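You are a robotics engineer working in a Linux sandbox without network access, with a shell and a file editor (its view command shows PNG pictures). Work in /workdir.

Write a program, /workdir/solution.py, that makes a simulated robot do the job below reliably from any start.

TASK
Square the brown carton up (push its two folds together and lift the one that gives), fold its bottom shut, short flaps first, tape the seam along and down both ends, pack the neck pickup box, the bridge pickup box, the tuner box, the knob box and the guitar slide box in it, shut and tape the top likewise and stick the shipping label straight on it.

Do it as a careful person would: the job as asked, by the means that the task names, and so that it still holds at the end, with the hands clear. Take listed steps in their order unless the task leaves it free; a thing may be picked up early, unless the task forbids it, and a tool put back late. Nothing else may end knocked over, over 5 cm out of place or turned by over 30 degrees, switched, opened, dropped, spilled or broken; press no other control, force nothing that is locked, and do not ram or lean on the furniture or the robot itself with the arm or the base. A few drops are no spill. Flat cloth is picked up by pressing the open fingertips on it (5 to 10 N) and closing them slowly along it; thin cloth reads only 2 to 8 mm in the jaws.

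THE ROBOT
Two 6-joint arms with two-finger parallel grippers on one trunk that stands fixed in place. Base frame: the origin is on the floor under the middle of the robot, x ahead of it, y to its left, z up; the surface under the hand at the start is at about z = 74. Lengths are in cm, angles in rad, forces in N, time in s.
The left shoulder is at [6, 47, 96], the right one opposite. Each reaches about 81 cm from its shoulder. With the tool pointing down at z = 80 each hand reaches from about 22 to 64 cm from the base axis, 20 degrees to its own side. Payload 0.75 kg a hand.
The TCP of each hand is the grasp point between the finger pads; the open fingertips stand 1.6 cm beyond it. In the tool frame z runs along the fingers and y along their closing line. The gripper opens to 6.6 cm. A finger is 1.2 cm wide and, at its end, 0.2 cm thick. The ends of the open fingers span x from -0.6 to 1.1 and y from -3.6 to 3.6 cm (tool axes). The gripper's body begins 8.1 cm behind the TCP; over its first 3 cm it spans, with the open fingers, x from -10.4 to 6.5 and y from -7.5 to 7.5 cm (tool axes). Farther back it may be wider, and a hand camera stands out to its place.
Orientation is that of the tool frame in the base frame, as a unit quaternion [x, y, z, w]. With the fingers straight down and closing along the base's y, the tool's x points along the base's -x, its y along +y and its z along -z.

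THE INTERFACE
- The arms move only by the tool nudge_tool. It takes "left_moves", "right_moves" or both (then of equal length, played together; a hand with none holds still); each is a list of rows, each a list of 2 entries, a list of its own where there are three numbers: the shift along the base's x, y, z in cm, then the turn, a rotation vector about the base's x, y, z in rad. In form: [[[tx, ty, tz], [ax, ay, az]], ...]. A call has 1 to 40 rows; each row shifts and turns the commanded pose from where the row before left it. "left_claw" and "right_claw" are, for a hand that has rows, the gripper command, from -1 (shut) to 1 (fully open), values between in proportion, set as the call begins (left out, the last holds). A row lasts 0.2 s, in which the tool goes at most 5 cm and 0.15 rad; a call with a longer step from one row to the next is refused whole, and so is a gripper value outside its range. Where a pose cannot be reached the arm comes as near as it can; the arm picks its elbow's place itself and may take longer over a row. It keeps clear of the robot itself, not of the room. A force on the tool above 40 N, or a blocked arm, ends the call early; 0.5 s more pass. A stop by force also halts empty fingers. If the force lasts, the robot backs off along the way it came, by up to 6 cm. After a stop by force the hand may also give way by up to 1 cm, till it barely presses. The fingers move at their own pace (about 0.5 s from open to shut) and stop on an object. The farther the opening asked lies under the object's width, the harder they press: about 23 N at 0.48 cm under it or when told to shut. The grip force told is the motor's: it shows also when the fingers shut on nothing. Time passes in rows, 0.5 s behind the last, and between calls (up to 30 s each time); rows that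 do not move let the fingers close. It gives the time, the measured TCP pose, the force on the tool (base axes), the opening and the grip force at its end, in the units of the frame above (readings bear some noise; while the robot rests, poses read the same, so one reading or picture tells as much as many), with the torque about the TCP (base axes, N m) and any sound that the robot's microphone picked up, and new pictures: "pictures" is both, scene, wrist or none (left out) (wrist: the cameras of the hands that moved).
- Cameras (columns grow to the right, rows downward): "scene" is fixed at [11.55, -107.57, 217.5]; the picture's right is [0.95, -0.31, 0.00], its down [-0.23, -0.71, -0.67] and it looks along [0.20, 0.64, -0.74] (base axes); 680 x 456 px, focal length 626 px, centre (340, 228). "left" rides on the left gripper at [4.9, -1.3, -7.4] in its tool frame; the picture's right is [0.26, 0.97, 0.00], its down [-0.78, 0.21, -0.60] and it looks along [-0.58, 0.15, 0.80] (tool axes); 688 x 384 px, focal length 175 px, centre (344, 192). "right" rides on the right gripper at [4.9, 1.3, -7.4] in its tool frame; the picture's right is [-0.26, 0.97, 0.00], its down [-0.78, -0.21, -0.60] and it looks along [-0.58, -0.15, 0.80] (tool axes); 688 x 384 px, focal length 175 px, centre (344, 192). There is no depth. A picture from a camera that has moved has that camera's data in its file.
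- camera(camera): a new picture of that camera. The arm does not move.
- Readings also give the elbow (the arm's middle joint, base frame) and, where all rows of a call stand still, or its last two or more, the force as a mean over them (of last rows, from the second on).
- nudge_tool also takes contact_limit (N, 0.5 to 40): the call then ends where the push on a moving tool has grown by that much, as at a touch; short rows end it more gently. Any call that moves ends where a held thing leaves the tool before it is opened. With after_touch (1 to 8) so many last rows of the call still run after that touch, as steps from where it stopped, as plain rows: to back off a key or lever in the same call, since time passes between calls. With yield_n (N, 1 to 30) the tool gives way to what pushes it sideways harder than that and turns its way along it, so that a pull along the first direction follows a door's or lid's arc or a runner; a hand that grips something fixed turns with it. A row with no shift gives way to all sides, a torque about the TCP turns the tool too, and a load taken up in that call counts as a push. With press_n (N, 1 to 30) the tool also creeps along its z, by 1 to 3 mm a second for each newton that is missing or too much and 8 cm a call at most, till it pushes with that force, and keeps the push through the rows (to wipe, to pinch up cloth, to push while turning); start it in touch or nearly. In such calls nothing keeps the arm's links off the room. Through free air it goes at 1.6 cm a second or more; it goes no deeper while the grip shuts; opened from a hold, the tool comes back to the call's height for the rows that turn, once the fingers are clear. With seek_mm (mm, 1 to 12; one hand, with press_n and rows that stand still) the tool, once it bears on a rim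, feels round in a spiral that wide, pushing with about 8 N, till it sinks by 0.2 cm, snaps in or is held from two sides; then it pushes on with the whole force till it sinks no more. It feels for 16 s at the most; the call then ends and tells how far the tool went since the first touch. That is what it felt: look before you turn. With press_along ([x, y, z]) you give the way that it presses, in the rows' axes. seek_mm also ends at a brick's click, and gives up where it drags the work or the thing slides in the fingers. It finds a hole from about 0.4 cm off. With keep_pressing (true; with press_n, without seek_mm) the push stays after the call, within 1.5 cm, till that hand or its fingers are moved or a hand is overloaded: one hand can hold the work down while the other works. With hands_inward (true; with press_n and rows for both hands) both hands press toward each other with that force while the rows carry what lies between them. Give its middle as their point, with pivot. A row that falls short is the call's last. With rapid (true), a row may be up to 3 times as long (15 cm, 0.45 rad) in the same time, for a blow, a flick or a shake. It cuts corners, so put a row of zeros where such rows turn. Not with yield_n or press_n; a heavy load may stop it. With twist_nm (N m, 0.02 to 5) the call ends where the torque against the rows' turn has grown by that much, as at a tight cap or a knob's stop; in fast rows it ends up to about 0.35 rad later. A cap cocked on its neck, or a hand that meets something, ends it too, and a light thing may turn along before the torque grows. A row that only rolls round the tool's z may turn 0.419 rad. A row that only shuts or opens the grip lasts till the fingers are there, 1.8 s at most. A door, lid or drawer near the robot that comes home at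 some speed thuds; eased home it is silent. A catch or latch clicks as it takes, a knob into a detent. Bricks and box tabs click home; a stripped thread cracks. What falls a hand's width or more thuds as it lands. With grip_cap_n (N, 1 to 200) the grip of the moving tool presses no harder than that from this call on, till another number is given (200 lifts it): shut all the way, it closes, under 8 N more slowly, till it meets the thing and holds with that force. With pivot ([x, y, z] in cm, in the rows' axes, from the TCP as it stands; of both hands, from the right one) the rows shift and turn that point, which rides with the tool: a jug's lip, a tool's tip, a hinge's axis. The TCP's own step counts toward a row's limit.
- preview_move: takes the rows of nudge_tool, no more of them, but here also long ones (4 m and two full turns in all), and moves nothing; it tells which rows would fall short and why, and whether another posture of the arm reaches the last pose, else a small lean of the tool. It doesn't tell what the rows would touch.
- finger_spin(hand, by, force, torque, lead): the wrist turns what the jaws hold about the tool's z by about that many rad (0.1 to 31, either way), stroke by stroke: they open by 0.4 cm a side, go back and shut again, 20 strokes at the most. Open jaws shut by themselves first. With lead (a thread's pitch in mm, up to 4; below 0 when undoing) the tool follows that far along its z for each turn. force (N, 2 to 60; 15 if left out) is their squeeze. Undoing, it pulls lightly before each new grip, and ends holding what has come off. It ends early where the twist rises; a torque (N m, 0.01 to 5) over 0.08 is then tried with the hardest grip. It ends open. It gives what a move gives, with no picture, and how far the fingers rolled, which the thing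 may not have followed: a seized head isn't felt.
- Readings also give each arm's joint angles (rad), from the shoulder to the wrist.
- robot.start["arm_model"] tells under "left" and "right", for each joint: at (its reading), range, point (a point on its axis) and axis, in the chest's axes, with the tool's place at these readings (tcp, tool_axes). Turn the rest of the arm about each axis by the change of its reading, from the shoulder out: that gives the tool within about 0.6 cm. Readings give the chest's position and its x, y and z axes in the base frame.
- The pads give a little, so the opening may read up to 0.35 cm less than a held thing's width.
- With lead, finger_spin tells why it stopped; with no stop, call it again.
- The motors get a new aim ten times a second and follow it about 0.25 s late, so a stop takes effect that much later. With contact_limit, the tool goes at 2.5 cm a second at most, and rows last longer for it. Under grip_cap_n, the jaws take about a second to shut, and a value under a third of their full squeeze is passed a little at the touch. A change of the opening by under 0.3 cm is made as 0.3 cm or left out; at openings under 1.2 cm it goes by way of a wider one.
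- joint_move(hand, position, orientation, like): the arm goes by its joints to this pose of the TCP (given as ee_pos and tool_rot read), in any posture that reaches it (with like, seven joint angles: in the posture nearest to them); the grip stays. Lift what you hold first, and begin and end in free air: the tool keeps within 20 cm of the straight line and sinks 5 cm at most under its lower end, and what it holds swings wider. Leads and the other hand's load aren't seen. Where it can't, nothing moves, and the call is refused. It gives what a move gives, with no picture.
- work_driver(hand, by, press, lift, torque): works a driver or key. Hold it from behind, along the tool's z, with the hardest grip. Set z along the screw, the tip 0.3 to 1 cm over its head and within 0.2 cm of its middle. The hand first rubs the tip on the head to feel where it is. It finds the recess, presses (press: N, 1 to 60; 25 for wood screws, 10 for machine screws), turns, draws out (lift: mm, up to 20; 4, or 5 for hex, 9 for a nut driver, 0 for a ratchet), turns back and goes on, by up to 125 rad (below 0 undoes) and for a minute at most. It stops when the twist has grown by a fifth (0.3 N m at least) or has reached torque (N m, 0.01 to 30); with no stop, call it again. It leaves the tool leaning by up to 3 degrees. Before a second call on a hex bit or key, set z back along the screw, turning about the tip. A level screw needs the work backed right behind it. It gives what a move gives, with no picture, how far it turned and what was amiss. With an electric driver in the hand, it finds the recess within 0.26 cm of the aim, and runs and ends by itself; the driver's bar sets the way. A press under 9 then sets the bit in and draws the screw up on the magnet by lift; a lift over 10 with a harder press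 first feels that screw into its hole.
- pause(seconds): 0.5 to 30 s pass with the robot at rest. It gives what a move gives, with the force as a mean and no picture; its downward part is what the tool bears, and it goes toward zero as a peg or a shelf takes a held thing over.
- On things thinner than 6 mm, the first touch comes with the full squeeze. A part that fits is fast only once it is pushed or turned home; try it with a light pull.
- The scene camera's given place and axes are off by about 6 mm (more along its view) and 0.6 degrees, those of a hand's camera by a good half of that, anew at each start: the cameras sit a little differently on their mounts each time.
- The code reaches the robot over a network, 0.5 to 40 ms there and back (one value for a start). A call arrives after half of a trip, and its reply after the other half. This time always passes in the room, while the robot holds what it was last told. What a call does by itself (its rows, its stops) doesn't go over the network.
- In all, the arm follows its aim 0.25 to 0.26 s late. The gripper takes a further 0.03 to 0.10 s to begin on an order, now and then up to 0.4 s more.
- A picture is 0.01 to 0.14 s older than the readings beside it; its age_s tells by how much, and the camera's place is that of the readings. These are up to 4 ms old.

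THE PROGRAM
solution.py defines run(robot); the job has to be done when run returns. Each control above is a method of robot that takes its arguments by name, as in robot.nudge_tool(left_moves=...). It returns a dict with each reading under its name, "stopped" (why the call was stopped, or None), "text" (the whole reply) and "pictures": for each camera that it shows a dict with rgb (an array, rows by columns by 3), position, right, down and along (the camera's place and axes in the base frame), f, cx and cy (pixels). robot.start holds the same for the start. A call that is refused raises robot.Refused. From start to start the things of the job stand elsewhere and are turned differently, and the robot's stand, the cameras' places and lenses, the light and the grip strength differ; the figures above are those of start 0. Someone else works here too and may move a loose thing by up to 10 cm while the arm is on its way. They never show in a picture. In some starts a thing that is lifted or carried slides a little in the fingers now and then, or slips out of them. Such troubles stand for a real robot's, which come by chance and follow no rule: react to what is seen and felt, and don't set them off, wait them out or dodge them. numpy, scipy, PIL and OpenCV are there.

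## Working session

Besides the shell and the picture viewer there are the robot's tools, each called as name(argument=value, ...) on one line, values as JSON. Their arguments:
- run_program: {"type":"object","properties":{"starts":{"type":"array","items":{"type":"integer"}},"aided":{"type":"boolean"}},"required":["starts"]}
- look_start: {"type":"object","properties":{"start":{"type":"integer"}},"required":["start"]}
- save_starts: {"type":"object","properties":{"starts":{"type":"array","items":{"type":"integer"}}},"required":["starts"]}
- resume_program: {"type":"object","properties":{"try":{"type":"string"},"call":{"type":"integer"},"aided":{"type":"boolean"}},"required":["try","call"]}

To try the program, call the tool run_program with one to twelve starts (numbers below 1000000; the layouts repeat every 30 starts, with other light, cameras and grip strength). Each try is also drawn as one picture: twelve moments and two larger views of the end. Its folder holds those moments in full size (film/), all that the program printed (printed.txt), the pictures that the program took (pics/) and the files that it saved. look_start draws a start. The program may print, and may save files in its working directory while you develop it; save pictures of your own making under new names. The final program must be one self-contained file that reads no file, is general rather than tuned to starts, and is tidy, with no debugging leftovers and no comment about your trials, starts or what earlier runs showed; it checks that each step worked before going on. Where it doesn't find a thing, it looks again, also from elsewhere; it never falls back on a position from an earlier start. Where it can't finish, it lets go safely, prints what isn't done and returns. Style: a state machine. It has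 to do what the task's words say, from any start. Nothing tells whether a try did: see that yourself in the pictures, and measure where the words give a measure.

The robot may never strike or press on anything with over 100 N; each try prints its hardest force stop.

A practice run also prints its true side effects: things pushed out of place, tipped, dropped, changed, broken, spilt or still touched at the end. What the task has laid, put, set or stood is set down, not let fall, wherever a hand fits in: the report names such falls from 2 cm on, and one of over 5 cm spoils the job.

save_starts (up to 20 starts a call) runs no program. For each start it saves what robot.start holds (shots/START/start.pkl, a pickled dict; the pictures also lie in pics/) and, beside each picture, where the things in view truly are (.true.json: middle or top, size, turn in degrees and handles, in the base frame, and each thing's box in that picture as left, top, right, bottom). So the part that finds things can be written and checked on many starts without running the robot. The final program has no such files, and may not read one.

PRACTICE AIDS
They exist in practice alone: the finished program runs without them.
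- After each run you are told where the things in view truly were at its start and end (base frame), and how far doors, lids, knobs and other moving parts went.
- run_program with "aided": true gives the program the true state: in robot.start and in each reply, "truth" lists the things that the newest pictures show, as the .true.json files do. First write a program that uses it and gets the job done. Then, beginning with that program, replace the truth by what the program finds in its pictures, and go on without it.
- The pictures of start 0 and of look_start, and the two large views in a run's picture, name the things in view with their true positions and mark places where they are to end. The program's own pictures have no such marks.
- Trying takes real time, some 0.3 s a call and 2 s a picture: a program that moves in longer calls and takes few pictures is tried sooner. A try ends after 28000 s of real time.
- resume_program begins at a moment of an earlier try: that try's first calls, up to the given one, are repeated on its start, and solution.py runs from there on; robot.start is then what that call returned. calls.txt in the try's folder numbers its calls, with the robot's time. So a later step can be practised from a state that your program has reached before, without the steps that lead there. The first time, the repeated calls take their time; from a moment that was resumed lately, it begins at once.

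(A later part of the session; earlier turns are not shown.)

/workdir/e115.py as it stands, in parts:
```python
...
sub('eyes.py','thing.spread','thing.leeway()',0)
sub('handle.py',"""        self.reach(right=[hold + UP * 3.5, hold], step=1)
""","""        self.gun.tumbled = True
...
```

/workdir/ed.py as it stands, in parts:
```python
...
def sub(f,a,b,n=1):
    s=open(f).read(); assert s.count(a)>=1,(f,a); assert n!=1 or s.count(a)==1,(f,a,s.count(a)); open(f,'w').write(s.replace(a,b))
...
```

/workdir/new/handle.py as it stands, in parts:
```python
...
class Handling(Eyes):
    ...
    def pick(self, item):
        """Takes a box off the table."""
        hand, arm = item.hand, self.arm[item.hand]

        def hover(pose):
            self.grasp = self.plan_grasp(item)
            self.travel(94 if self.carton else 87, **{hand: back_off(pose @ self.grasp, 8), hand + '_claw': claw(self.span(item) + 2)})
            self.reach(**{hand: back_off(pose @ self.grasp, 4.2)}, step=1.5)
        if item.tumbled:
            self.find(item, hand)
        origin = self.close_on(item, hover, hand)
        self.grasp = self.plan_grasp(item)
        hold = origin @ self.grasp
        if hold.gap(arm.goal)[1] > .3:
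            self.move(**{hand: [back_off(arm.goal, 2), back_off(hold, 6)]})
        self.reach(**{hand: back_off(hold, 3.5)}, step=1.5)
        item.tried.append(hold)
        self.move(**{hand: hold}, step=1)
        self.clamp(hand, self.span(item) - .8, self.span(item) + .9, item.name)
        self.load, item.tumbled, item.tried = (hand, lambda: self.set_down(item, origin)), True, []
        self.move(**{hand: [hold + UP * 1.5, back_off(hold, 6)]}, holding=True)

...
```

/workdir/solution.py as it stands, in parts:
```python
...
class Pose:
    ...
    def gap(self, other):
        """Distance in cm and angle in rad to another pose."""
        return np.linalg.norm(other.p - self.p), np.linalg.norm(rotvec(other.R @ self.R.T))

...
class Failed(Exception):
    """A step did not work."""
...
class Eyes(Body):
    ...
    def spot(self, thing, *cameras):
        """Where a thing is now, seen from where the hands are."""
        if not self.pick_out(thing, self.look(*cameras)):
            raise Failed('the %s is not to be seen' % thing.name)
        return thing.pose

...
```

```bash
cd /workdir; cut -c1-190 runs/116_start50/log.txt; for s in 48 63; do grep -B7 -A8 '!!! ' runs/114_start$s/log.txt | cut -c1-190; done
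```

```text
===== turn_over call 279 t 456.1 cpu 1
see see_stance:1126 #283 p5 lrs q0.71/613 m85 z33 box [43.5  0.2  3.2] w90 [ 0  1  2 -1] d[ 0.  -0.2] -0.5 | true t0 w90 [1 0 0 0] z-0.0
===== open_top call 283 t 462.3 cpu 2
END open_top 462.3 cpu 2 {'turn_over': 1}
see splay_shorts:1497 #297 p121 lrs q0.64/627 m85 z3 box [39.7  0.2  0.4] w90 [-1  1  0 -2] d[0.1 0.1] 0.2 | true t0 w90 [0 1 1 -0] z-0.0
see splay_shorts:1501 #305 p124 lrs q0.64/758 m104 z3 box [39.6  0.2  0.4] w90 [-38 -38   2  -1] d[0.1 0.2] -0.1 | true t0 w90 [-34 -36 1 -0] z-0.0
see splay_longs:1511 #314 p127 lrs q0.71/635 m105 z4 box [39.7  0.4  2.2] w90 [-34 -38 -47 -47] d[0.2 0.3] 0.2 | true t0 w90 [-34 -36 -46 -48] z-0.0
see splay_longs:1511 #314 p127 lrs q0.72/637 m106 z4 box [39.7  0.5  2.2] w90 [-33 -38 -47 -47] d[0.2 0.3] 0.2 | true t0 w90 [-34 -36 -46 -48] z-0.0
===== pack_boxes call 315 t 501.4 cpu 21
see close_on:1046 #319 p129 sl q0.67/137 m20 z4 neck p [32.3 34.3 64.4] d[-4.2  1.3] 6 t0 z-0.0
   at failure p132 [39.5  0.2 79.2] y1.9 t0 w90 [-34 ? -46 ?] ['pack_boxes:1989', 'pack:1740', 'pick:1202', 'clamp:423']
!!! pack_boxes: the left hand did not get the neck pickup box
===== pack_boxes call 329 t 522.9 cpu 22
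see close_on:1046 #333 p134 sl q0.64/95 m15 z0 neck p [40.7 32.5 56.9] d[-0.   0.4] -0 t0 z-0.0
see close_on:1046 #338 p136 sl q0.85/117 m28 z1 neck p [40.7 32.7 56.7] d[0.  0.6] -0 t0 z-0.0
see pack:1750 #345 p138 sl q0.54/610 m60 z1 box [39.6  0.4  1.8] w90 [-35 -34 -45 -48] d[0.1 0.2] -0.2 | true t0 w90 [-34 -36 -46 -48] z0.0
see close_on:1046 #355 p140 sl q0.83/128 m30 z0 bridge [ 38.1  42.7 152.8] d[0.1 0.7] -0 t0 z-0.0
see pack:1750 #362 p142 sl q0.51/594 m52 z1 box [39.7  0.5  1.9] w90 [-36 -31 -47 -48] d[0.2 0.3] -0.1 | true t0 w90 [-34 -36 -46 -48] z0.0
see close_on:1046 #374 p144 sl q0.86/143 m34 z1 tuner  [49.9 50.1 24.2] d[0.2 0.8] -1 t0 z0.0
see pack:1750 #381 p146 sl q0.45/617 m39 z1 box [39.6  0.4  1.7] w90 [-35 -32 -46 -49] d[0.1 0.3] -0.2 | true t0 w90 [-34 -36 -46 -48] z-0.0
see pack:1750 #305 p120 sl q0.51/647 m54 z1 box [40.1  0.7  1. ] w90 [-34 -33 -42 -47] d[-0.2  0.3] -0.2 | true t0 w90 [-35 -35 -42 -48] z0.0
see close_on:1046 #316 p122 sl q0.85/117 m28 z1 bridge [50.9 33.2 84.2] d[-0.3  0.2] 0 t0 z-0.0
see pack:1750 #325 p124 sl q0.48/662 m49 z1 box [40.1  0.7  1. ] w90 [-34 -33 -42 -48] d[-0.3  0.3] -0.3 | true t0 w90 [-35 -35 -42 -47] z-0.0
see pack:1750 #325 p124 sl q0.49/659 m49 z3 box [40.1  0.7  1.1] w90 [-34 -32 -42 -48] d[-0.2  0.3] -0.2 | true t0 w90 [-35 -35 -42 -47] z-0.0
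see pack:1750 #325 p124 sl q0.48/667 m49 z1 box [40.1  0.7  1. ] w90 [-34 -32 -42 -48] d[-0.3  0.3] -0.3 | true t0 w90 [-35 -35 -42 -47] z-0.0
see close_on:1046 #335 p126 sl q0.84/146 m34 z2 tuner  [40.2 42.8 13.4] d[-2.6  0.4] -1 t0 z0.0
   at failure p129 [40.4  0.4 79.2] y1.3 t0 w90 [-35 ? ? -47] ['pack_boxes:1989', 'pack:1740', 'pick:1202', 'clamp:423']
!!! pack_boxes: the left hand did not get the tuner box
===== pack_boxes call 345 t 576.8 cpu 23
see close_on:1046 #349 p131 sl q0.80/129 m28 z1 tuner  [45.7 43.8 13.4] d[-0.3  0.8] -1 t0 z0.0
see close_on:1046 #353 p133 sl q0.78/149 m31 z1 tuner  [45.7 43.8 13.6] d[-0.3  0.8] -0 t0 z0.0
see pack:1750 #360 p135 sl q0.44/659 m36 z1 box [40.2  0.7  1.1] w90 [-34 -32 -42 -48] d[-0.2  0.3] -0.2 | true t0 w90 [-35 -35 -42 -47] z0.0
see pack:1750 #360 p135 sl q0.44/657 m36 z2 box [40.2  0.8  1.1] w90 [-35 -31 -42 -48] d[-0.2  0.3] -0.2 | true t0 w90 [-35 -35 -42 -47] z0.0
see pack:1750 #360 p135 sl q0.44/657 m37 z1 box [40.2  0.8  1.1] w90 [-34 -32 -42 -48] d[-0.2  0.4] -0.2 | true t0 w90 [-35 -35 -42 -47] z0.1
see close_on:1046 #372 p137 sl q0.83/119 m27 z1 knob b [43.7 52.8 49.5] d[-0.4  0.8] 1 t0 z-0.0
see pack:1750 #380 p139 sl q0.46/668 m44 z1 box [40.2  0.7  1. ] w90 [-35 -32 -43 -47] d[-0.2  0.3] -0.3 | true t0 w90 [-35 -35 -42 -47] z-0.0
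```

```bash
cd /workdir; cat > e117.py <<'E'
from ed import *
sub('handle.py',"""        item.tried.append(hold)
""","""        if self.spot(item, 'scene', hand).gap(origin)[0] > 1.5:
            raise Failed('the %s has moved' % item.name)
        item.tried.append(hold)
""")
E
python3 e117.py; ./b.sh done 3; python3 mock.py 0 | tail -2; cp solution.py runs/sol117.py
```

```text
END done {'square_up': 1, 'pack_boxes': 0}
mock ok 418 calls 956 s
```

run_program(starts=[50,52,60,68,69,70,71,72,73,76,77,78], aided=true)

```text
start 50: the program ran to its end; ended at 1022 s after 642 calls; force stops 0; side effects: none; picture: runs/117_start50/film.png
truly, at the start (base frame, cm): neck pickup box middle [61.3, 25.1, 75.8], turned 71.0 degrees; brown carton inside top [39.3, 19.0, 82.3], turned -90.0 degrees; bridge pickup box middle [41.0, 36.4, 75.8], turned -109.0 degrees; tuner box middle [43.0, 59.7, 75.7], turned 71.0 degrees; knob box middle [35.0, 47.9, 75.3], turned 54.0 degrees; guitar slide box middle [44.0, -37.3, 75.5], turned -134.0 degrees; shipping label middle [54.3, 43.0, 81.5], turned -90.0 degrees; brown carton back bottom flap middle [34.7, 3.0, 75.1], turned to 0.0 degrees (shut 90.0, open 0.0); brown carton right bottom flap middle [35.1, 0.0, 74.5], turned to -0.0 degrees (shut 90.0, open 0.0); brown carton back wall middle [43.8, 3.0, 75.1], turned to 178.0 degrees (shut 90.0, open 0.0); brown carton right wall middle [43.8, 0.0, 74.5], turned to 2.0 degrees (shut 90.0, open 0.0); brown carton front bottom flap middle [34.7, 19.0, 74.2], turned to 0.0 degrees (shut 90.0, open 0.0); brown carton left bottom flap middle [35.0, 22.0, 74.8], turned to 0.0 degrees (shut 90.0, open 0.0); brown carton back top flap middle [52.9,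 3.0, 75.1], turned to 0.0 degrees (shut 90.0, open 0.0); brown carton right top flap middle [52.5, 0.0, 74.5], turned to -0.0 degrees (shut 90.0, open 0.0); brown carton left wall middle [43.8, 22.0, 74.8], turned to 2.0 degrees (shut 90.0, open 0.0)
truly, at the end (base frame, cm): shipping label middle [39.0, 4.4, 84.5], turned -158.0 degrees; brown carton left top flap middle [39.7, 12.0, 83.9], turned to 89.8 degrees (shut 90.0, open 0.0); brown carton left wall middle [38.2, 15.8, 79.2], turned to 89.9 degrees (shut 90.0, open 0.0); label feeder middle [56.9, 43.0, 77.7], turned -90.0 degrees; brown carton front top flap middle [46.2, 6.9, 84.3], turned to 90.1 degrees (shut 90.0, open 0.0); brown carton back top flap middle [38.6, 3.8, 84.3], turned to 90.0 degrees (shut 90.0, open 0.0); brown carton back wall middle [34.8, 2.3, 79.2], turned to 90.1 degrees (shut 90.0, open 0.0); brown carton right top flap middle [45.0, -1.2, 83.9], turned to 89.8 degrees (shut 90.0, open 0.0)
truly, parts that move: brown carton back bottom flap turns from 90 (shut) to 0 (open) degrees: 0 at the start, 0 to 90.3 on the way, 90 at the end; brown carton right bottom flap turns from 90 (shut) to 0 (open) degrees: -0 at the start, -22 to 104.3 on the way, 89.7 at the end; brown carton back wall turns from 90 (shut) to 0 (open) degrees: 178 at the start, 45 to 178 on the way, 90.1 at the end; brown carton right wall turns from 90 (shut) to 0 (open) degrees: 2 at the start, 2 to 135 on the way, 89.9 at the end; brown carton front bottom flap turns from 90 (shut) to 0 (open) degrees: 0 at the start, -0.1 to 90.3 on the way, 90 at the end; brown carton left bottom flap turns from 90 (shut) to 0 (open) degrees: 0 at the start, -23.1 to 108.7 on the way, 89.7 at the end; brown carton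 back top flap turns from 90 (shut) to 0 (open) degrees: 0 at the start, -93.9 to 90.3 on the way, 90 at the end; brown carton right top flap turns from 90 (shut) to 0 (open) degrees: -0 at the start, -74.1 to 102.7 on the way, 89.8 at the end
END done {'pack_boxes': 0}

start 52: the program ran to its end; ended at 1033 s after 629 calls; force stops 0; side effects: none; picture: runs/117_start52/film.png
truly, at the start (base frame, cm): neck pickup box middle [35.4, 33.2, 75.8], turned 73.0 degrees; brown carton inside top [44.9, 19.7, 82.3], turned -108.0 degrees; bridge pickup box middle [44.6, 37.5, 75.8], turned -81.0 degrees; tuner box middle [37.0, 49.8, 75.7], turned 170.0 degrees; knob box middle [50.5, 53.4, 75.3], turned -148.0 degrees; guitar slide box middle [48.9, -36.6, 75.5], turned 1.0 degrees; shipping label middle [63.0, 36.4, 81.5], turned -95.0 degrees; brown carton right bottom flap middle [34.9, 3.0, 74.5], turned to -0.0 degrees (shut 90.0, open 0.0); brown carton back bottom flap middle [35.4, 6.0, 75.1], turned to 0.0 degrees (shut 90.0, open 0.0); brown carton right wall middle [43.2, 0.3, 74.5], turned to 2.0 degrees (shut 90.0, open 0.0); brown carton back wall middle [44.1, 3.2, 75.1], turned to 178.0 degrees (shut 90.0, open 0.0); brown carton left bottom flap middle [41.7, 23.9, 74.8], turned to 0.0 degrees (shut 90.0, open 0.0); brown carton right top flap middle [51.5, -2.4, 74.5], turned to -0.0 degrees (shut 90.0, open 0.0); brown carton back top flap middle [52.8, 0.3, 75.1], turned to 0.0 degrees (shut 90.0, open 0.0); brown carton front bottom flap middle [40.4, 21.2, 74.2], turned to 0.0 degrees (shut 90.0, open 0.0); brown carton left wall middle [50.0, 21.2, 74.8], turned to 2.0 degrees (shut 90.0, open 0.0)
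truly, at the end (base frame, cm): brown carton middle [50.8, 6.2, 79.2], turned -71.0 degrees; shipping label middle [39.8, 2.5, 84.5], turned -161.0 degrees; brown carton left top flap middle [40.7, 10.2, 83.9], turned to 89.8 degrees (shut 90.0, open 0.0); brown carton left wall middle [39.4, 14.0, 79.2], turned to 89.7 degrees (shut 90.0, open 0.0); brown carton front top flap middle [47.0, 4.9, 84.3], turned to 90.1 degrees (shut 90.0, open 0.0); brown carton back top flap middle [39.2, 2.1, 84.3], turned to 90.1 degrees (shut 90.0, open 0.0); label feeder middle [65.6, 36.2, 77.7], turned -95.0 degrees; brown carton back wall middle [35.4, 0.7, 79.2], turned to 90.3 degrees (shut 90.0, open 0.0); brown carton right top flap middle [45.4, -3.2, 83.9], turned to 89.8 degrees (shut 90.0, open 0.0)
truly, parts that move: brown carton right bottom flap turns from 90 (shut) to 0 (open) degrees: -0 at the start, -21.9 to 104.9 on the way, 89.7 at the end; brown carton back bottom flap turns from 90 (shut) to 0 (open) degrees: 0 at the start, 0 to 90.3 on the way, 90 at the end; brown carton right wall turns from 90 (shut) to 0 (open) degrees: 2 at the start, 2 to 135 on the way, 89.7 at the end; brown carton back wall turns from 90 (shut) to 0 (open) degrees: 178 at the start, 45 to 178 on the way, 90.3 at the end; brown carton left bottom flap turns from 90 (shut) to 0 (open) degrees: 0 at the start, -23.9 to 107.6 on the way, 89.7 at the end; brown carton right top flap turns from 90 (shut) to 0 (open) degrees: -0 at the start, -75.5 to 102.6 on the way, 89.8 at the end; brown carton back top flap turns from 90 (shut) to 0 (open) degrees: 0 at the start, -94.4 to 90.3 on the way, 90.1 at the end; brown carton front bottom flap turns from 90 (shut) to 0 (open) degrees: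 0 at the start, -0.1 to 90.3 on the way, 90 at the end
END done {'pack_boxes': 0}

start 60: the program ran to its end; ended at 1073 s after 675 calls; force stops 0; side effects: none; picture: runs/117_start60/film.png
truly, at the start (base frame, cm): brown carton middle [48.6, 16.4, 74.2], turned -85.0 degrees; neck pickup box middle [37.0, 30.8, 75.8], turned -94.0 degrees; brown carton inside top [44.1, 16.1, 82.3], turned -85.0 degrees; bridge pickup box middle [45.2, 35.9, 75.8], turned 108.0 degrees; tuner box middle [42.1, 47.8, 75.7], turned 68.0 degrees; knob box middle [52.7, 52.9, 75.3], turned -149.0 degrees; guitar slide box middle [56.1, -40.3, 75.5], turned -136.0 degrees; shipping label middle [62.1, 35.0, 81.5], turned -97.0 degrees; brown carton back bottom flap middle [40.8, -0.2, 75.1], turned to 0.0 degrees (shut 90.0, open 0.0); brown carton front bottom flap middle [39.5, 15.7, 74.2], turned to 0.0 degrees (shut 90.0, open 0.0); brown carton back wall middle [49.9, 0.5, 75.1], turned to 178.0 degrees (shut 90.0, open 0.0); brown carton left bottom flap middle [39.6, 18.7, 74.8], turned to 0.0 degrees (shut 90.0, open 0.0); brown carton right wall middle [50.2, -2.5, 74.5], turned to 2.0 degrees (shut 90.0, open 0.0); brown carton left wall middle [48.3, 19.4, 74.8], turned to 2.0 degrees (shut 90.0, open 0.0); brown carton back top flap middle [59.0, 1.3, 75.1], turned to 0.0 degrees (shut 90.0, open 0.0); red tape gun middle [50.7, -21.4, 76.9], turned 6.0 degrees
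truly, at the end (base frame, cm): brown carton middle [50.1, 6.3, 79.2], turned -69.0 degrees; shipping label middle [39.2, 2.5, 84.5], turned -160.0 degrees; brown carton left top flap middle [40.0, 10.0, 83.9], turned to 89.8 degrees (shut 90.0, open 0.0); brown carton left wall middle [38.5, 13.8, 79.2], turned to 89.9 degrees (shut 90.0, open 0.0); brown carton front top flap middle [46.3, 4.8, 84.3], turned to 90.1 degrees (shut 90.0, open 0.0); brown carton back top flap middle [38.6, 1.9, 84.3], turned to 90.0 degrees (shut 90.0, open 0.0); label feeder middle [64.6, 34.7, 77.7], turned -97.0 degrees; brown carton back wall middle [34.8, 0.5, 79.2], turned to 90.1 degrees (shut 90.0, open 0.0); brown carton right top flap middle [45.0, -3.3, 83.9], turned to 89.8 degrees (shut 90.0, open 0.0)
truly, parts that move: brown carton back bottom flap turns from 90 (shut) to 0 (open) degrees: 0 at the start, 0 to 90.3 on the way, 90 at the end; brown carton front bottom flap turns from 90 (shut) to 0 (open) degrees: 0 at the start, -0.1 to 90.3 on the way, 90 at the end; brown carton back wall turns from 90 (shut) to 0 (open) degrees: 178 at the start, 45 to 178 on the way, 90.1 at the end; brown carton left bottom flap turns from 90 (shut) to 0 (open) degrees: 0 at the start, -23.2 to 111.5 on the way, 89.7 at the end; brown carton right wall turns from 90 (shut) to 0 (open) degrees: 2 at the start, 2 to 135 on the way, 89.9 at the end; brown carton left wall turns from 90 (shut) to 0 (open) degrees: 2 at the start, 2 to 90.9 on the way, 89.9 at the end; brown carton back top flap turns from 90 (shut) to 0 (open) degrees: 0 at the start, -91.6 to 90.3 on the way, 90 at the end; brown carton left top flap turns from 90 (shut) to 0 (open) degrees: 0 at the start, -78.5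 to 109.7 on the way, 89.8 at the end
END done {'pack_boxes': 0}

start 68: the program ran to its end; ended at 1043 s after 656 calls; force stops 0; side effects: none; picture: runs/117_start68/film.png
truly, at the start (base frame, cm): brown carton middle [33.1, 14.1, 74.2], turned -93.0 degrees; neck pickup box middle [30.2, 41.0, 75.8], turned -123.0 degrees; brown carton inside top [28.6, 14.3, 82.3], turned -93.0 degrees; bridge pickup box middle [41.4, 40.6, 75.8], turned -59.0 degrees; tuner box middle [31.4, 54.5, 75.7], turned 59.0 degrees; knob box middle [42.5, 60.3, 75.3], turned 175.0 degrees; guitar slide box middle [43.1, -33.6, 75.5], turned -19.0 degrees; shipping label middle [51.9, 43.7, 81.5], turned -75.0 degrees; brown carton back wall middle [32.2, -1.9, 75.1], turned to 178.0 degrees (shut 90.0, open 0.0); brown carton back bottom flap middle [23.1, -1.4, 75.1], turned to 0.0 degrees (shut 90.0, open 0.0); brown carton back top flap middle [41.3, -2.4, 75.1], turned to 0.0 degrees (shut 90.0, open 0.0); brown carton front bottom flap middle [23.9, 14.5, 74.2], turned to 0.0 degrees (shut 90.0, open 0.0); brown carton left wall middle [33.2, 17.1, 74.8], turned to 2.0 degrees (shut 90.0, open 0.0); brown carton left bottom flap middle [24.5, 17.5, 74.8], turned to 0.0 degrees (shut 90.0, open 0.0); brown carton front top flap middle [42.2, 13.6, 74.2], turned to 0.0 degrees (shut 90.0, open 0.0); brown carton left top flap middle [42.0, 16.6, 74.8], turned to 0.0 degrees (shut 90.0, open 0.0)
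truly, at the end (base frame, cm): brown carton middle [50.7, 10.2, 79.2], turned -71.0 degrees; shipping label middle [39.3, 7.0, 84.5], turned -162.0 degrees; brown carton left top flap middle [40.6, 14.1, 83.9], turned to 89.8 degrees (shut 90.0, open 0.0); brown carton left wall middle [39.2, 18.0, 79.2], turned to 89.7 degrees (shut 90.0, open 0.0); label feeder middle [54.5, 44.3, 77.7], turned -75.0 degrees; brown carton front top flap middle [46.8, 8.8, 84.3], turned to 90.1 degrees (shut 90.0, open 0.0); brown carton back top flap middle [39.1, 6.0, 84.3], turned to 90.0 degrees (shut 90.0, open 0.0); brown carton back wall middle [35.3, 4.7, 79.2], turned to 90.3 degrees (shut 90.0, open 0.0); brown carton right top flap middle [45.3, 0.7, 83.9], turned to 89.8 degrees (shut 90.0, open 0.0)
truly, parts that move: brown carton back wall turns from 90 (shut) to 0 (open) degrees: 178 at the start, 45 to 178 on the way, 90.3 at the end; brown carton back bottom flap turns from 90 (shut) to 0 (open) degrees: 0 at the start, 0 to 90.3 on the way, 90 at the end; brown carton back top flap turns from 90 (shut) to 0 (open) degrees: 0 at the start, -93.5 to 90.3 on the way, 90 at the end; brown carton front bottom flap turns from 90 (shut) to 0 (open) degrees: 0 at the start, -0.1 to 90.3 on the way, 90 at the end; brown carton left wall turns from 90 (shut) to 0 (open) degrees: 2 at the start, 2 to 90.8 on the way, 89.7 at the end; brown carton left bottom flap turns from 90 (shut) to 0 (open) degrees: 0 at the start, -24.9 to 106.9 on the way, 89.7 at the end; brown carton front top flap turns from 90 (shut) to 0 (open) degrees: 0 at the start, -98.9 to 90.3 on the way, 90.1 at the end; brown carton left top flap turns from 90 (shut) to 0 (open) degrees: 0 at the start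, -70.9 to 108 on the way, 89.8 at the end
END done {'pack_boxes': 0}

start 69: the program ran to its end; ended at 1031 s after 639 calls; force stops 0; side effects: none; picture: runs/117_start69/film.png
truly, at the start (base frame, cm): neck pickup box middle [50.1, 52.0, 75.8], turned -2.0 degrees; brown carton inside top [39.3, 14.0, 82.3], turned -90.0 degrees; bridge pickup box middle [35.5, 34.9, 75.8], turned 162.0 degrees; tuner box middle [28.7, 44.9, 75.7], turned 91.0 degrees; knob box middle [61.7, 25.6, 75.3], turned -106.0 degrees; guitar slide box middle [45.7, -43.9, 75.5], turned 77.0 degrees; shipping label middle [54.3, 38.0, 81.5], turned -90.0 degrees; brown carton back bottom flap middle [34.7, -2.0, 75.1], turned to 0.0 degrees (shut 90.0, open 0.0); brown carton right bottom flap middle [35.1, -5.0, 74.5], turned to -0.0 degrees (shut 90.0, open 0.0); brown carton back wall middle [43.8, -2.0, 75.1], turned to 178.0 degrees (shut 90.0, open 0.0); brown carton right wall middle [43.8, -5.0, 74.5], turned to 2.0 degrees (shut 90.0, open 0.0); brown carton front bottom flap middle [34.7, 14.0, 74.2], turned to 0.0 degrees (shut 90.0, open 0.0); brown carton left bottom flap middle [35.1, 17.0, 74.8], turned to 0.0 degrees (shut 90.0, open 0.0); brown carton back top flap middle [52.9, -2.0, 75.1], turned to 0.0 degrees (shut 90.0, open 0.0); brown carton left wall middle [43.8, 17.0, 74.8], turned to 2.0 degrees (shut 90.0, open 0.0); red tape gun middle [46.2, -24.3, 76.9], turned 5.0 degrees
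truly, at the end (base frame, cm): shipping label middle [38.6, -0.9, 84.5], turned -161.0 degrees; label feeder middle [56.9, 38.0, 77.7], turned -90.0 degrees; brown carton left wall middle [38.5, 11.1, 79.2], turned to 89.8 degrees (shut 90.0, open 0.0); brown carton left top flap middle [39.9, 7.2, 83.9], turned to 89.8 degrees (shut 90.0, open 0.0); brown carton front top flap middle [46.2, 2.0, 84.3], turned to 90.1 degrees (shut 90.0, open 0.0); brown carton back top flap middle [38.5, -0.9, 84.3], turned to 90.1 degrees (shut 90.0, open 0.0); brown carton back wall middle [34.6, -2.3, 79.2], turned to 90.2 degrees (shut 90.0, open 0.0)
truly, parts that move: brown carton back bottom flap turns from 90 (shut) to 0 (open) degrees: 0 at the start, -1.4 to 90.3 on the way, 90 at the end; brown carton right bottom flap turns from 90 (shut) to 0 (open) degrees: -0 at the start, -21.2 to 104.1 on the way, 89.7 at the end; brown carton back wall turns from 90 (shut) to 0 (open) degrees: 178 at the start, 45 to 178 on the way, 90.2 at the end; brown carton right wall turns from 90 (shut) to 0 (open) degrees: 2 at the start, 2 to 135 on the way, 89.8 at the end; brown carton front bottom flap turns from 90 (shut) to 0 (open) degrees: 0 at the start, -1.2 to 90.3 on the way, 90 at the end; brown carton left bottom flap turns from 90 (shut) to 0 (open) degrees: 0 at the start, -22.2 to 109.8 on the way, 89.7 at the end; brown carton back top flap turns from 90 (shut) to 0 (open) degrees: 0 at the start, -97.1 to 90.3 on the way, 90.1 at the end; brown carton left wall turns from 90 (shut) to 0 (open) degrees: 2 at the start, 2 to 91 on the way, 89.8 at the end
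END done {'pack_boxes': 0}

start 70: the program ran to its end; ended at 1065 s after 676 calls; force stops 0; side effects: none; picture: runs/117_start70/film.png
truly, at the start (base frame, cm): neck pickup box middle [29.9, 37.0, 75.8], turned -114.0 degrees; brown carton inside top [39.3, 14.0, 82.3], turned -90.0 degrees; bridge pickup box middle [61.4, 14.9, 75.8], turned -90.0 degrees; tuner box middle [39.9, 54.3, 75.7], turned 133.0 degrees; knob box middle [29.7, 52.6, 75.3], turned 87.0 degrees; guitar slide box middle [43.3, -41.9, 75.5], turned -77.0 degrees; shipping label middle [54.3, 38.0, 81.5], turned -90.0 degrees; brown carton back bottom flap middle [34.7, -2.0, 75.1], turned to 0.0 degrees (shut 90.0, open 0.0); brown carton back wall middle [43.8, -2.0, 75.1], turned to 178.0 degrees (shut 90.0, open 0.0); brown carton front bottom flap middle [34.7, 14.0, 74.2], turned to 0.0 degrees (shut 90.0, open 0.0); brown carton left bottom flap middle [35.1, 17.0, 74.8], turned to 0.0 degrees (shut 90.0, open 0.0); brown carton left wall middle [43.8, 17.0, 74.8], turned to 2.0 degrees (shut 90.0, open 0.0); brown carton back top flap middle [52.9, -2.0, 75.1], turned to 0.0 degrees (shut 90.0, open 0.0); label feeder middle [56.9, 38.0, 77.7], turned -90.0 degrees; brown carton front top flap middle [52.9, 14.0, 74.2], turned to 0.0 degrees (shut 90.0, open 0.0); red tape gun middle [46.2, -24.3, 76.9], turned 5.0 degrees
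truly, at the end (base frame, cm): brown carton middle [49.6, 3.1, 79.2], turned -68.0 degrees; shipping label middle [38.4, -1.2, 84.5], turned -159.0 degrees; label feeder middle [56.9, 38.0, 77.7], turned -90.0 degrees; brown carton left wall middle [37.8, 10.4, 79.2], turned to 89.7 degrees (shut 90.0, open 0.0); brown carton left top flap middle [39.4, 6.6, 83.9], turned to 89.8 degrees (shut 90.0, open 0.0); brown carton front top flap middle [45.8, 1.5, 84.3], turned to 90.1 degrees (shut 90.0, open 0.0); brown carton back top flap middle [38.2, -1.6, 84.3], turned to 90.1 degrees (shut 90.0, open 0.0)
truly, parts that move: brown carton back bottom flap turns from 90 (shut) to 0 (open) degrees: 0 at the start, 0 to 90.3 on the way, 90 at the end; brown carton back wall turns from 90 (shut) to 0 (open) degrees: 178 at the start, 45 to 178 on the way, 90.3 at the end; brown carton front bottom flap turns from 90 (shut) to 0 (open) degrees: 0 at the start, -0.1 to 90.3 on the way, 90 at the end; brown carton left bottom flap turns from 90 (shut) to 0 (open) degrees: 0 at the start, -22.7 to 109.8 on the way, 89.7 at the end; brown carton left wall turns from 90 (shut) to 0 (open) degrees: 2 at the start, 2 to 92 on the way, 89.7 at the end; brown carton back top flap turns from 90 (shut) to 0 (open) degrees: 0 at the start, -95.2 to 90.3 on the way, 90.1 at the end; brown carton front top flap turns from 90 (shut) to 0 (open) degrees: 0 at the start, -98.7 to 90.3 on the way, 90.1 at the end; brown carton left top flap turns from 90 (shut) to 0 (open) degrees: 0 at the start, -77.8 to 106.3 on the way, 89.8 at the end
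pack_boxes: stopped in row 3 (left hand): the held thing left the tool; the commanded pose is now the measured one
END done {'pack_boxes': 0}

start 71: the program ran to its end; ended at 1038 s after 656 calls; force stops 0; side effects: none; picture: runs/117_start71/film.png
truly, at the start (base frame, cm): brown carton middle [48.8, 14.0, 74.2], turned -90.0 degrees; neck pickup box middle [35.7, 33.9, 75.8], turned 57.0 degrees; brown carton inside top [44.3, 14.0, 82.3], turned -90.0 degrees; bridge pickup box middle [45.3, 34.0, 75.8], turned -90.0 degrees; tuner box middle [40.6, 47.0, 75.7], turned -9.0 degrees; knob box middle [39.4, 54.5, 75.3], turned 178.0 degrees; guitar slide box middle [52.8, -38.6, 75.5], turned 140.0 degrees; shipping label middle [59.3, 38.0, 81.5], turned -90.0 degrees; brown carton back bottom flap middle [39.7, -2.0, 75.1], turned to 0.0 degrees (shut 90.0, open 0.0); brown carton right bottom flap middle [40.1, -5.0, 74.5], turned to -0.0 degrees (shut 90.0, open 0.0); brown carton front bottom flap middle [39.7, 14.0, 74.2], turned to 0.0 degrees (shut 90.0, open 0.0); brown carton left bottom flap middle [40.1, 17.0, 74.8], turned to 0.0 degrees (shut 90.0, open 0.0); brown carton back wall middle [48.8, -2.0, 75.1], turned to 178.0 degrees (shut 90.0, open 0.0); label feeder middle [61.9, 38.0, 77.7], turned -90.0 degrees; brown carton right wall middle [48.8, -5.0, 74.5], turned to 2.0 degrees (shut 90.0, open 0.0); brown carton left wall middle [48.8, 17.0, 74.8], turned to 2.0 degrees (shut 90.0, open 0.0)
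truly, at the end (base frame, cm): brown carton middle [49.2, 3.6, 79.2], turned -67.0 degrees; shipping label middle [38.3, -0.8, 84.5], turned -157.0 degrees; brown carton left top flap middle [38.9, 7.0, 83.9], turned to 89.8 degrees (shut 90.0, open 0.0); brown carton left wall middle [37.3, 10.7, 79.2], turned to 89.8 degrees (shut 90.0, open 0.0); label feeder middle [61.9, 38.0, 77.7], turned -90.0 degrees; brown carton front top flap middle [45.5, 2.1, 84.3], turned to 90.1 degrees (shut 90.0, open 0.0); brown carton back top flap middle [37.9, -1.2, 84.3], turned to 90.0 degrees (shut 90.0, open 0.0)
truly, parts that move: brown carton back bottom flap turns from 90 (shut) to 0 (open) degrees: 0 at the start, 0 to 90.3 on the way, 90 at the end; brown carton right bottom flap turns from 90 (shut) to 0 (open) degrees: -0 at the start, -22.2 to 103.8 on the way, 89.7 at the end; brown carton front bottom flap turns from 90 (shut) to 0 (open) degrees: 0 at the start, -0.1 to 90.3 on the way, 90 at the end; brown carton left bottom flap turns from 90 (shut) to 0 (open) degrees: 0 at the start, -22.6 to 109.4 on the way, 89.7 at the end; brown carton back wall turns from 90 (shut) to 0 (open) degrees: 178 at the start, 45 to 178 on the way, 90.2 at the end; brown carton right wall turns from 90 (shut) to 0 (open) degrees: 2 at the start, 2 to 135 on the way, 89.8 at the end; brown carton left wall turns from 90 (shut) to 0 (open) degrees: 2 at the start, 2 to 90.8 on the way, 89.8 at the end; brown carton left top flap turns from 90 (shut) to 0 (open) degrees: 0 at the start, -75 to 107.2 on the way, 89.8 at the end
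END done {'pack_boxes': 0}

start 72: the program ran to its end; ended at 1044 s after 661 calls; force stops 0; side effects: none; picture: runs/117_start72/film.png
truly, at the start (base frame, cm): neck pickup box middle [37.4, 36.0, 75.8], turned 102.0 degrees; bridge pickup box middle [48.7, 43.6, 75.8], turned -38.0 degrees; tuner box middle [47.7, 57.2, 75.7], turned 120.0 degrees; knob box middle [58.5, 57.6, 75.3], turned 130.0 degrees; guitar slide box middle [57.4, -33.6, 75.5], turned -144.0 degrees; shipping label middle [63.1, 42.3, 81.5], turned -94.0 degrees; brown carton back bottom flap middle [40.7, 4.0, 75.1], turned to 0.0 degrees (shut 90.0, open 0.0); brown carton right bottom flap middle [40.6, 1.0, 74.5], turned to -0.0 degrees (shut 90.0, open 0.0); brown carton back wall middle [49.7, 2.5, 75.1], turned to 178.0 degrees (shut 90.0, open 0.0); brown carton right wall middle [49.2, -0.5, 74.5], turned to 2.0 degrees (shut 90.0, open 0.0); brown carton front bottom flap middle [43.4, 19.8, 74.2], turned to 0.0 degrees (shut 90.0, open 0.0); brown carton left bottom flap middle [44.3, 22.7, 74.8], turned to 0.0 degrees (shut 90.0, open 0.0); red tape gun middle [48.0, -16.8, 76.9], turned 1.0 degrees; brown carton left wall middle [52.9, 21.2, 74.8], turned to 2.0 degrees (shut 90.0, open 0.0); brown carton back top flap middle [58.7, 0.9, 75.1], turned to 0.0 degrees (shut 90.0, open 0.0); brown carton front top flap middle [61.4, 16.7, 74.2], turned to 0.0 degrees (shut 90.0, open 0.0)
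truly, at the end (base frame, cm): brown carton middle [49.2, 11.1, 79.2], turned -67.0 degrees; shipping label middle [38.1, 6.9, 84.5], turned -156.0 degrees; brown carton left top flap middle [38.9, 14.4, 83.9], turned to 89.8 degrees (shut 90.0, open 0.0); brown carton left wall middle [37.3, 18.1, 79.2], turned to 89.7 degrees (shut 90.0, open 0.0); brown carton front top flap middle [45.5, 9.5, 84.3], turned to 90.1 degrees (shut 90.0, open 0.0); brown carton back top flap middle [37.9, 6.2, 84.3], turned to 90.0 degrees (shut 90.0, open 0.0); brown carton back wall middle [34.2, 4.5, 79.2], turned to 90.3 degrees (shut 90.0, open 0.0); brown carton right top flap middle [44.5, 1.3, 83.9], turned to 89.8 degrees (shut 90.0, open 0.0); label feeder middle [65.7, 42.2, 77.7], turned -94.0 degrees
truly, parts that move: brown carton back bottom flap turns from 90 (shut) to 0 (open) degrees: 0 at the start, 0 to 90.3 on the way, 90 at the end; brown carton right bottom flap turns from 90 (shut) to 0 (open) degrees: -0 at the start, -21.3 to 103.6 on the way, 89.7 at the end; brown carton back wall turns from 90 (shut) to 0 (open) degrees: 178 at the start, 45 to 178 on the way, 90.3 at the end; brown carton right wall turns from 90 (shut) to 0 (open) degrees: 2 at the start, 2 to 135 on the way, 89.7 at the end; brown carton front bottom flap turns from 90 (shut) to 0 (open) degrees: 0 at the start, -0.1 to 90.3 on the way, 90 at the end; brown carton left bottom flap turns from 90 (shut) to 0 (open) degrees: 0 at the start, -24.5 to 104.4 on the way, 89.7 at the end; brown carton left wall turns from 90 (shut) to 0 (open) degrees: 2 at the start, 2 to 90.8 on the way, 89.7 at the end; brown carton back top flap turns from 90 (shut) to 0 (open) degrees: 0 at the start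, -91.1 to 90.3 on the way, 90 at the end
END done {'pack_boxes': 0}

start 73: the program ran to its end; ended at 1066 s after 642 calls; force stops 0; side effects: none; picture: runs/117_start73/film.png
truly, at the start (base frame, cm): brown carton middle [39.8, 12.2, 74.2], turned -68.0 degrees; neck pickup box middle [36.7, 33.6, 75.8], turned 142.0 degrees; brown carton inside top [35.7, 10.6, 82.3], turned -68.0 degrees; bridge pickup box middle [64.9, 24.3, 75.8], turned -85.0 degrees; tuner box middle [44.2, 49.3, 75.7], turned -145.0 degrees; knob box middle [31.8, 54.3, 75.3], turned -176.0 degrees; guitar slide box middle [62.1, -40.9, 75.5], turned 134.0 degrees; shipping label middle [55.0, 39.7, 81.5], turned -83.0 degrees; brown carton front bottom flap middle [31.4, 8.8, 74.2], turned to 0.0 degrees (shut 90.0, open 0.0); brown carton left bottom flap middle [30.6, 11.8, 74.8], turned to 0.0 degrees (shut 90.0, open 0.0); brown carton back bottom flap middle [37.4, -6.0, 75.1], turned to 0.0 degrees (shut 90.0, open 0.0); brown carton left wall middle [38.7, 15.0, 74.8], turned to 2.0 degrees (shut 90.0, open 0.0); brown carton back wall middle [45.9, -2.6, 75.1], turned to 178.0 degrees (shut 90.0, open 0.0); label feeder middle [57.6, 40.0, 77.7], turned -83.0 degrees; brown carton left top flap middle [46.8, 18.3, 74.8], turned to 0.0 degrees (shut 90.0, open 0.0); brown carton front top flap middle [48.3, 15.7, 74.2], turned to 0.0 degrees (shut 90.0, open 0.0)
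truly, at the end (base frame, cm): brown carton middle [49.5, 0.4, 79.2], turned -67.0 degrees; shipping label middle [38.4, -3.5, 84.5], turned -158.0 degrees; label feeder middle [57.6, 40.0, 77.7], turned -83.0 degrees; brown carton left wall middle [37.6, 7.5, 79.2], turned to 89.7 degrees (shut 90.0, open 0.0); brown carton left top flap middle [39.2, 3.8, 83.9], turned to 89.8 degrees (shut 90.0, open 0.0); brown carton front top flap middle [45.7, -1.2, 84.3], turned to 90.1 degrees (shut 90.0, open 0.0); brown carton back top flap middle [38.2, -4.4, 84.3], turned to 90.0 degrees (shut 90.0, open 0.0)
truly, parts that move: brown carton front bottom flap turns from 90 (shut) to 0 (open) degrees: 0 at the start, -0.1 to 90.3 on the way, 90 at the end; brown carton left bottom flap turns from 90 (shut) to 0 (open) degrees: 0 at the start, -22.9 to 105.3 on the way, 89.7 at the end; brown carton back bottom flap turns from 90 (shut) to 0 (open) degrees: 0 at the start, 0 to 90.3 on the way, 90 at the end; brown carton left wall turns from 90 (shut) to 0 (open) degrees: 2 at the start, 2 to 90.5 on the way, 89.7 at the end; brown carton back wall turns from 90 (shut) to 0 (open) degrees: 178 at the start, 45 to 178 on the way, 90.3 at the end; brown carton left top flap turns from 90 (shut) to 0 (open) degrees: 0 at the start, -74.3 to 103.7 on the way, 89.8 at the end; brown carton front top flap turns from 90 (shut) to 0 (open) degrees: 0 at the start, -94.2 to 90.3 on the way, 90.1 at the end; brown carton back top flap turns from 90 (shut) to 0 (open) degrees: 0 at the start, -93.2 to 90.3 on the way, 90 at the end
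fold_bottom: the flaps are not folded in
END done {'fold_bottom': 1, 'pack_boxes': 0}

start 76: the program ran to its end; ended at 1096 s after 690 calls; force stops 0; side effects: none; picture: runs/117_start76/film.png
truly, at the start (base frame, cm): brown carton middle [38.3, 13.3, 74.2], turned -68.0 degrees; neck pickup box middle [47.1, 32.4, 75.8], turned -16.0 degrees; brown carton inside top [34.2, 11.6, 82.3], turned -68.0 degrees; bridge pickup box middle [64.8, 9.1, 75.8], turned -76.0 degrees; tuner box middle [36.2, 52.9, 75.7], turned 89.0 degrees; knob box middle [63.1, 32.8, 75.3], turned -141.0 degrees; guitar slide box middle [51.8, -40.9, 75.5], turned 28.0 degrees; shipping label middle [48.8, 47.1, 81.5], turned -105.0 degrees; brown carton back bottom flap middle [35.8, -5.0, 75.1], turned to 0.0 degrees (shut 90.0, open 0.0); brown carton front bottom flap middle [29.9, 9.9, 74.2], turned to 0.0 degrees (shut 90.0, open 0.0); brown carton left bottom flap middle [29.1, 12.8, 74.8], turned to 0.0 degrees (shut 90.0, open 0.0); brown carton back wall middle [44.3, -1.6, 75.1], turned to 178.0 degrees (shut 90.0, open 0.0); brown carton left wall middle [37.2, 16.1, 74.8], turned to 2.0 degrees (shut 90.0, open 0.0); brown carton back top flap middle [52.8, 1.8, 75.1], turned to 0.0 degrees (shut 90.0, open 0.0); brown carton front top flap middle [46.8, 16.7, 74.2], turned to 0.0 degrees (shut 90.0, open 0.0); brown carton left top flap middle [45.3, 19.3, 74.8], turned to 0.0 degrees (shut 90.0, open 0.0)
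truly, at the end (base frame, cm): shipping label middle [39.3, 1.5, 84.5], turned -159.0 degrees; label feeder middle [51.3, 46.4, 77.7], turned -105.0 degrees; brown carton left top flap middle [40.0, 8.9, 83.9], turned to 89.8 degrees (shut 90.0, open 0.0); brown carton left wall middle [38.7, 12.8, 79.2], turned to 89.8 degrees (shut 90.0, open 0.0); brown carton front top flap middle [46.3, 3.6, 84.3], turned to 90.1 degrees (shut 90.0, open 0.0); brown carton back top flap middle [38.5, 0.8, 84.3], turned to 90.0 degrees (shut 90.0, open 0.0); brown carton back wall middle [34.7, -0.5, 79.2], turned to 90.2 degrees (shut 90.0, open 0.0)
truly, parts that move: brown carton back bottom flap turns from 90 (shut) to 0 (open) degrees: 0 at the start, 0 to 90.3 on the way, 89.9 at the end; brown carton front bottom flap turns from 90 (shut) to 0 (open) degrees: 0 at the start, -0.1 to 90.3 on the way, 90 at the end; brown carton left bottom flap turns from 90 (shut) to 0 (open) degrees: 0 at the start, -21.7 to 111.4 on the way, 89.7 at the end; brown carton back wall turns from 90 (shut) to 0 (open) degrees: 178 at the start, 45 to 178 on the way, 90.2 at the end; brown carton left wall turns from 90 (shut) to 0 (open) degrees: 2 at the start, 2 to 91.5 on the way, 89.8 at the end; brown carton back top flap turns from 90 (shut) to 0 (open) degrees: 0 at the start, -94.2 to 90.3 on the way, 90 at the end; brown carton front top flap turns from 90 (shut) to 0 (open) degrees: 0 at the start, -97.1 to 90.3 on the way, 90.1 at the end; brown carton left top flap turns from 90 (shut) to 0 (open) degrees: 0 at the start, -73.7 to 107.1 on the way, 89.8 at the end
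fold_top: the flaps are not folded in
END done {'pack_boxes': 0, 'fold_top': 1}

start 77: the program ran to its end; ended at 1033 s after 624 calls; force stops 0; side effects: none; picture: runs/117_start77/film.png
truly, at the start (base frame, cm): brown carton middle [48.8, 14.0, 74.2], turned -90.0 degrees; neck pickup box middle [43.6, 42.7, 75.8], turned 17.0 degrees; brown carton inside top [44.3, 14.0, 82.3], turned -90.0 degrees; bridge pickup box middle [49.1, 30.2, 75.8], turned 143.0 degrees; tuner box middle [33.8, 45.6, 75.7], turned -81.0 degrees; knob box middle [57.1, 50.9, 75.3], turned 168.0 degrees; guitar slide box middle [45.1, -36.7, 75.5], turned -4.0 degrees; shipping label middle [59.3, 38.0, 81.5], turned -90.0 degrees; brown carton back bottom flap middle [39.7, -2.0, 75.1], turned to 0.0 degrees (shut 90.0, open 0.0); label feeder middle [61.9, 38.0, 77.7], turned -90.0 degrees; brown carton front bottom flap middle [39.7, 14.0, 74.2], turned to 0.0 degrees (shut 90.0, open 0.0); brown carton back wall middle [48.8, -2.0, 75.1], turned to 178.0 degrees (shut 90.0, open 0.0); brown carton left bottom flap middle [40.1, 17.0, 74.8], turned to 0.0 degrees (shut 90.0, open 0.0); brown carton left wall middle [48.8, 17.0, 74.8], turned to 2.0 degrees (shut 90.0, open 0.0); brown carton back top flap middle [57.9, -2.0, 75.1], turned to 0.0 degrees (shut 90.0, open 0.0); brown carton left top flap middle [57.5, 17.0, 74.8], turned to 0.0 degrees (shut 90.0, open 0.0)
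truly, at the end (base frame, cm): shipping label middle [38.6, 0.0, 84.5], turned -161.0 degrees; brown carton left wall middle [38.5, 11.1, 79.2], turned to 89.8 degrees (shut 90.0, open 0.0); brown carton left top flap middle [39.9, 7.3, 83.9], turned to 89.8 degrees (shut 90.0, open 0.0); label feeder middle [61.9, 38.0, 77.7], turned -90.0 degrees; brown carton front top flap middle [46.2, 2.0, 84.3], turned to 90.1 degrees (shut 90.0, open 0.0); brown carton back top flap middle [38.5, -0.9, 84.3], turned to 90.0 degrees (shut 90.0, open 0.0)
truly, parts that move: brown carton back bottom flap turns from 90 (shut) to 0 (open) degrees: 0 at the start, 0 to 90.3 on the way, 90 at the end; brown carton front bottom flap turns from 90 (shut) to 0 (open) degrees: 0 at the start, -0.1 to 90.3 on the way, 90 at the end; brown carton back wall turns from 90 (shut) to 0 (open) degrees: 178 at the start, 45 to 178 on the way, 90.2 at the end; brown carton left bottom flap turns from 90 (shut) to 0 (open) degrees: 0 at the start, -22.3 to 108.2 on the way, 89.7 at the end; brown carton left wall turns from 90 (shut) to 0 (open) degrees: 2 at the start, 2 to 90.6 on the way, 89.8 at the end; brown carton back top flap turns from 90 (shut) to 0 (open) degrees: 0 at the start, -93.2 to 90.3 on the way, 90 at the end; brown carton left top flap turns from 90 (shut) to 0 (open) degrees: 0 at the start, -73.9 to 103.3 on the way, 89.8 at the end; brown carton right bottom flap turns from 90 (shut) to 0 (open) degrees: -0 at the start, -22 to 105.2 on the way, 89.7 at the end
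tape_bottom: stopped in row 9 (right hand): the held thing left the tool; the commanded pose is now the measured one
END done {'tape_bottom': 1, 'pack_boxes': 0}

start 78: the program ran to its end; ended at 1058 s after 658 calls; force stops 0; side effects: none; picture: runs/117_start78/film.png
truly, at the start (base frame, cm): neck pickup box middle [31.6, 34.0, 75.8], turned 65.0 degrees; brown carton inside top [44.3, 13.8, 82.3], turned -82.0 degrees; bridge pickup box middle [41.6, 34.0, 75.8], turned 115.0 degrees; tuner box middle [49.7, 49.3, 75.7], turned 25.0 degrees; knob box middle [31.2, 49.7, 75.3], turned -127.0 degrees; guitar slide box middle [34.6, -42.4, 75.5], turned 142.0 degrees; shipping label middle [56.4, 36.4, 81.5], turned -93.0 degrees; brown carton back bottom flap middle [41.9, -2.6, 75.1], turned to 0.0 degrees (shut 90.0, open 0.0); brown carton left bottom flap middle [39.7, 16.2, 74.8], turned to 0.0 degrees (shut 90.0, open 0.0); brown carton front bottom flap middle [39.7, 13.2, 74.2], turned to 0.0 degrees (shut 90.0, open 0.0); brown carton left wall middle [48.4, 17.4, 74.8], turned to 2.0 degrees (shut 90.0, open 0.0); brown carton back wall middle [50.9, -1.4, 75.1], turned to 178.0 degrees (shut 90.0, open 0.0); label feeder middle [59.0, 36.3, 77.7], turned -93.0 degrees; brown carton left top flap middle [57.0, 18.6, 74.8], turned to 0.0 degrees (shut 90.0, open 0.0); red tape gun middle [49.6, -19.4, 76.9], turned 4.0 degrees; brown carton front top flap middle [57.8, 15.7, 74.2], turned to 0.0 degrees (shut 90.0, open 0.0)
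truly, at the end (base frame, cm): shipping label middle [39.1, 4.3, 84.5], turned -159.0 degrees; brown carton left top flap middle [40.0, 12.2, 83.9], turned to 89.8 degrees (shut 90.0, open 0.0); brown carton left wall middle [38.6, 16.0, 79.2], turned to 89.7 degrees (shut 90.0, open 0.0); label feeder middle [59.0, 36.3, 77.7], turned -93.0 degrees; brown carton front top flap middle [46.4, 7.0, 84.3], turned to 90.1 degrees (shut 90.0, open 0.0); brown carton back top flap middle [38.7, 4.0, 84.3], turned to 90.1 degrees (shut 90.0, open 0.0); brown carton back wall middle [34.9, 2.6, 79.2], turned to 90.3 degrees (shut 90.0, open 0.0); brown carton right top flap middle [45.0, -1.2, 83.9], turned to 89.8 degrees (shut 90.0, open 0.0)
truly, parts that move: brown carton back bottom flap turns from 90 (shut) to 0 (open) degrees: 0 at the start, 0 to 90.3 on the way, 90 at the end; brown carton left bottom flap turns from 90 (shut) to 0 (open) degrees: 0 at the start, -22.6 to 103.6 on the way, 89.7 at the end; brown carton front bottom flap turns from 90 (shut) to 0 (open) degrees: 0 at the start, -0.1 to 90.3 on the way, 90 at the end; brown carton left wall turns from 90 (shut) to 0 (open) degrees: 2 at the start, 2 to 91 on the way, 89.7 at the end; brown carton back wall turns from 90 (shut) to 0 (open) degrees: 178 at the start, 45 to 178 on the way, 90.3 at the end; brown carton left top flap turns from 90 (shut) to 0 (open) degrees: 0 at the start, -74.4 to 104.2 on the way, 89.8 at the end; brown carton front top flap turns from 90 (shut) to 0 (open) degrees: 0 at the start, -93.9 to 90.3 on the way, 90.1 at the end; brown carton right bottom flap turns from 90 (shut) to 0 (open) degrees: -0 at the start, -20.9 to 106.7 on the way, 89.7 at the end
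END done {'pack_boxes': 0}
```

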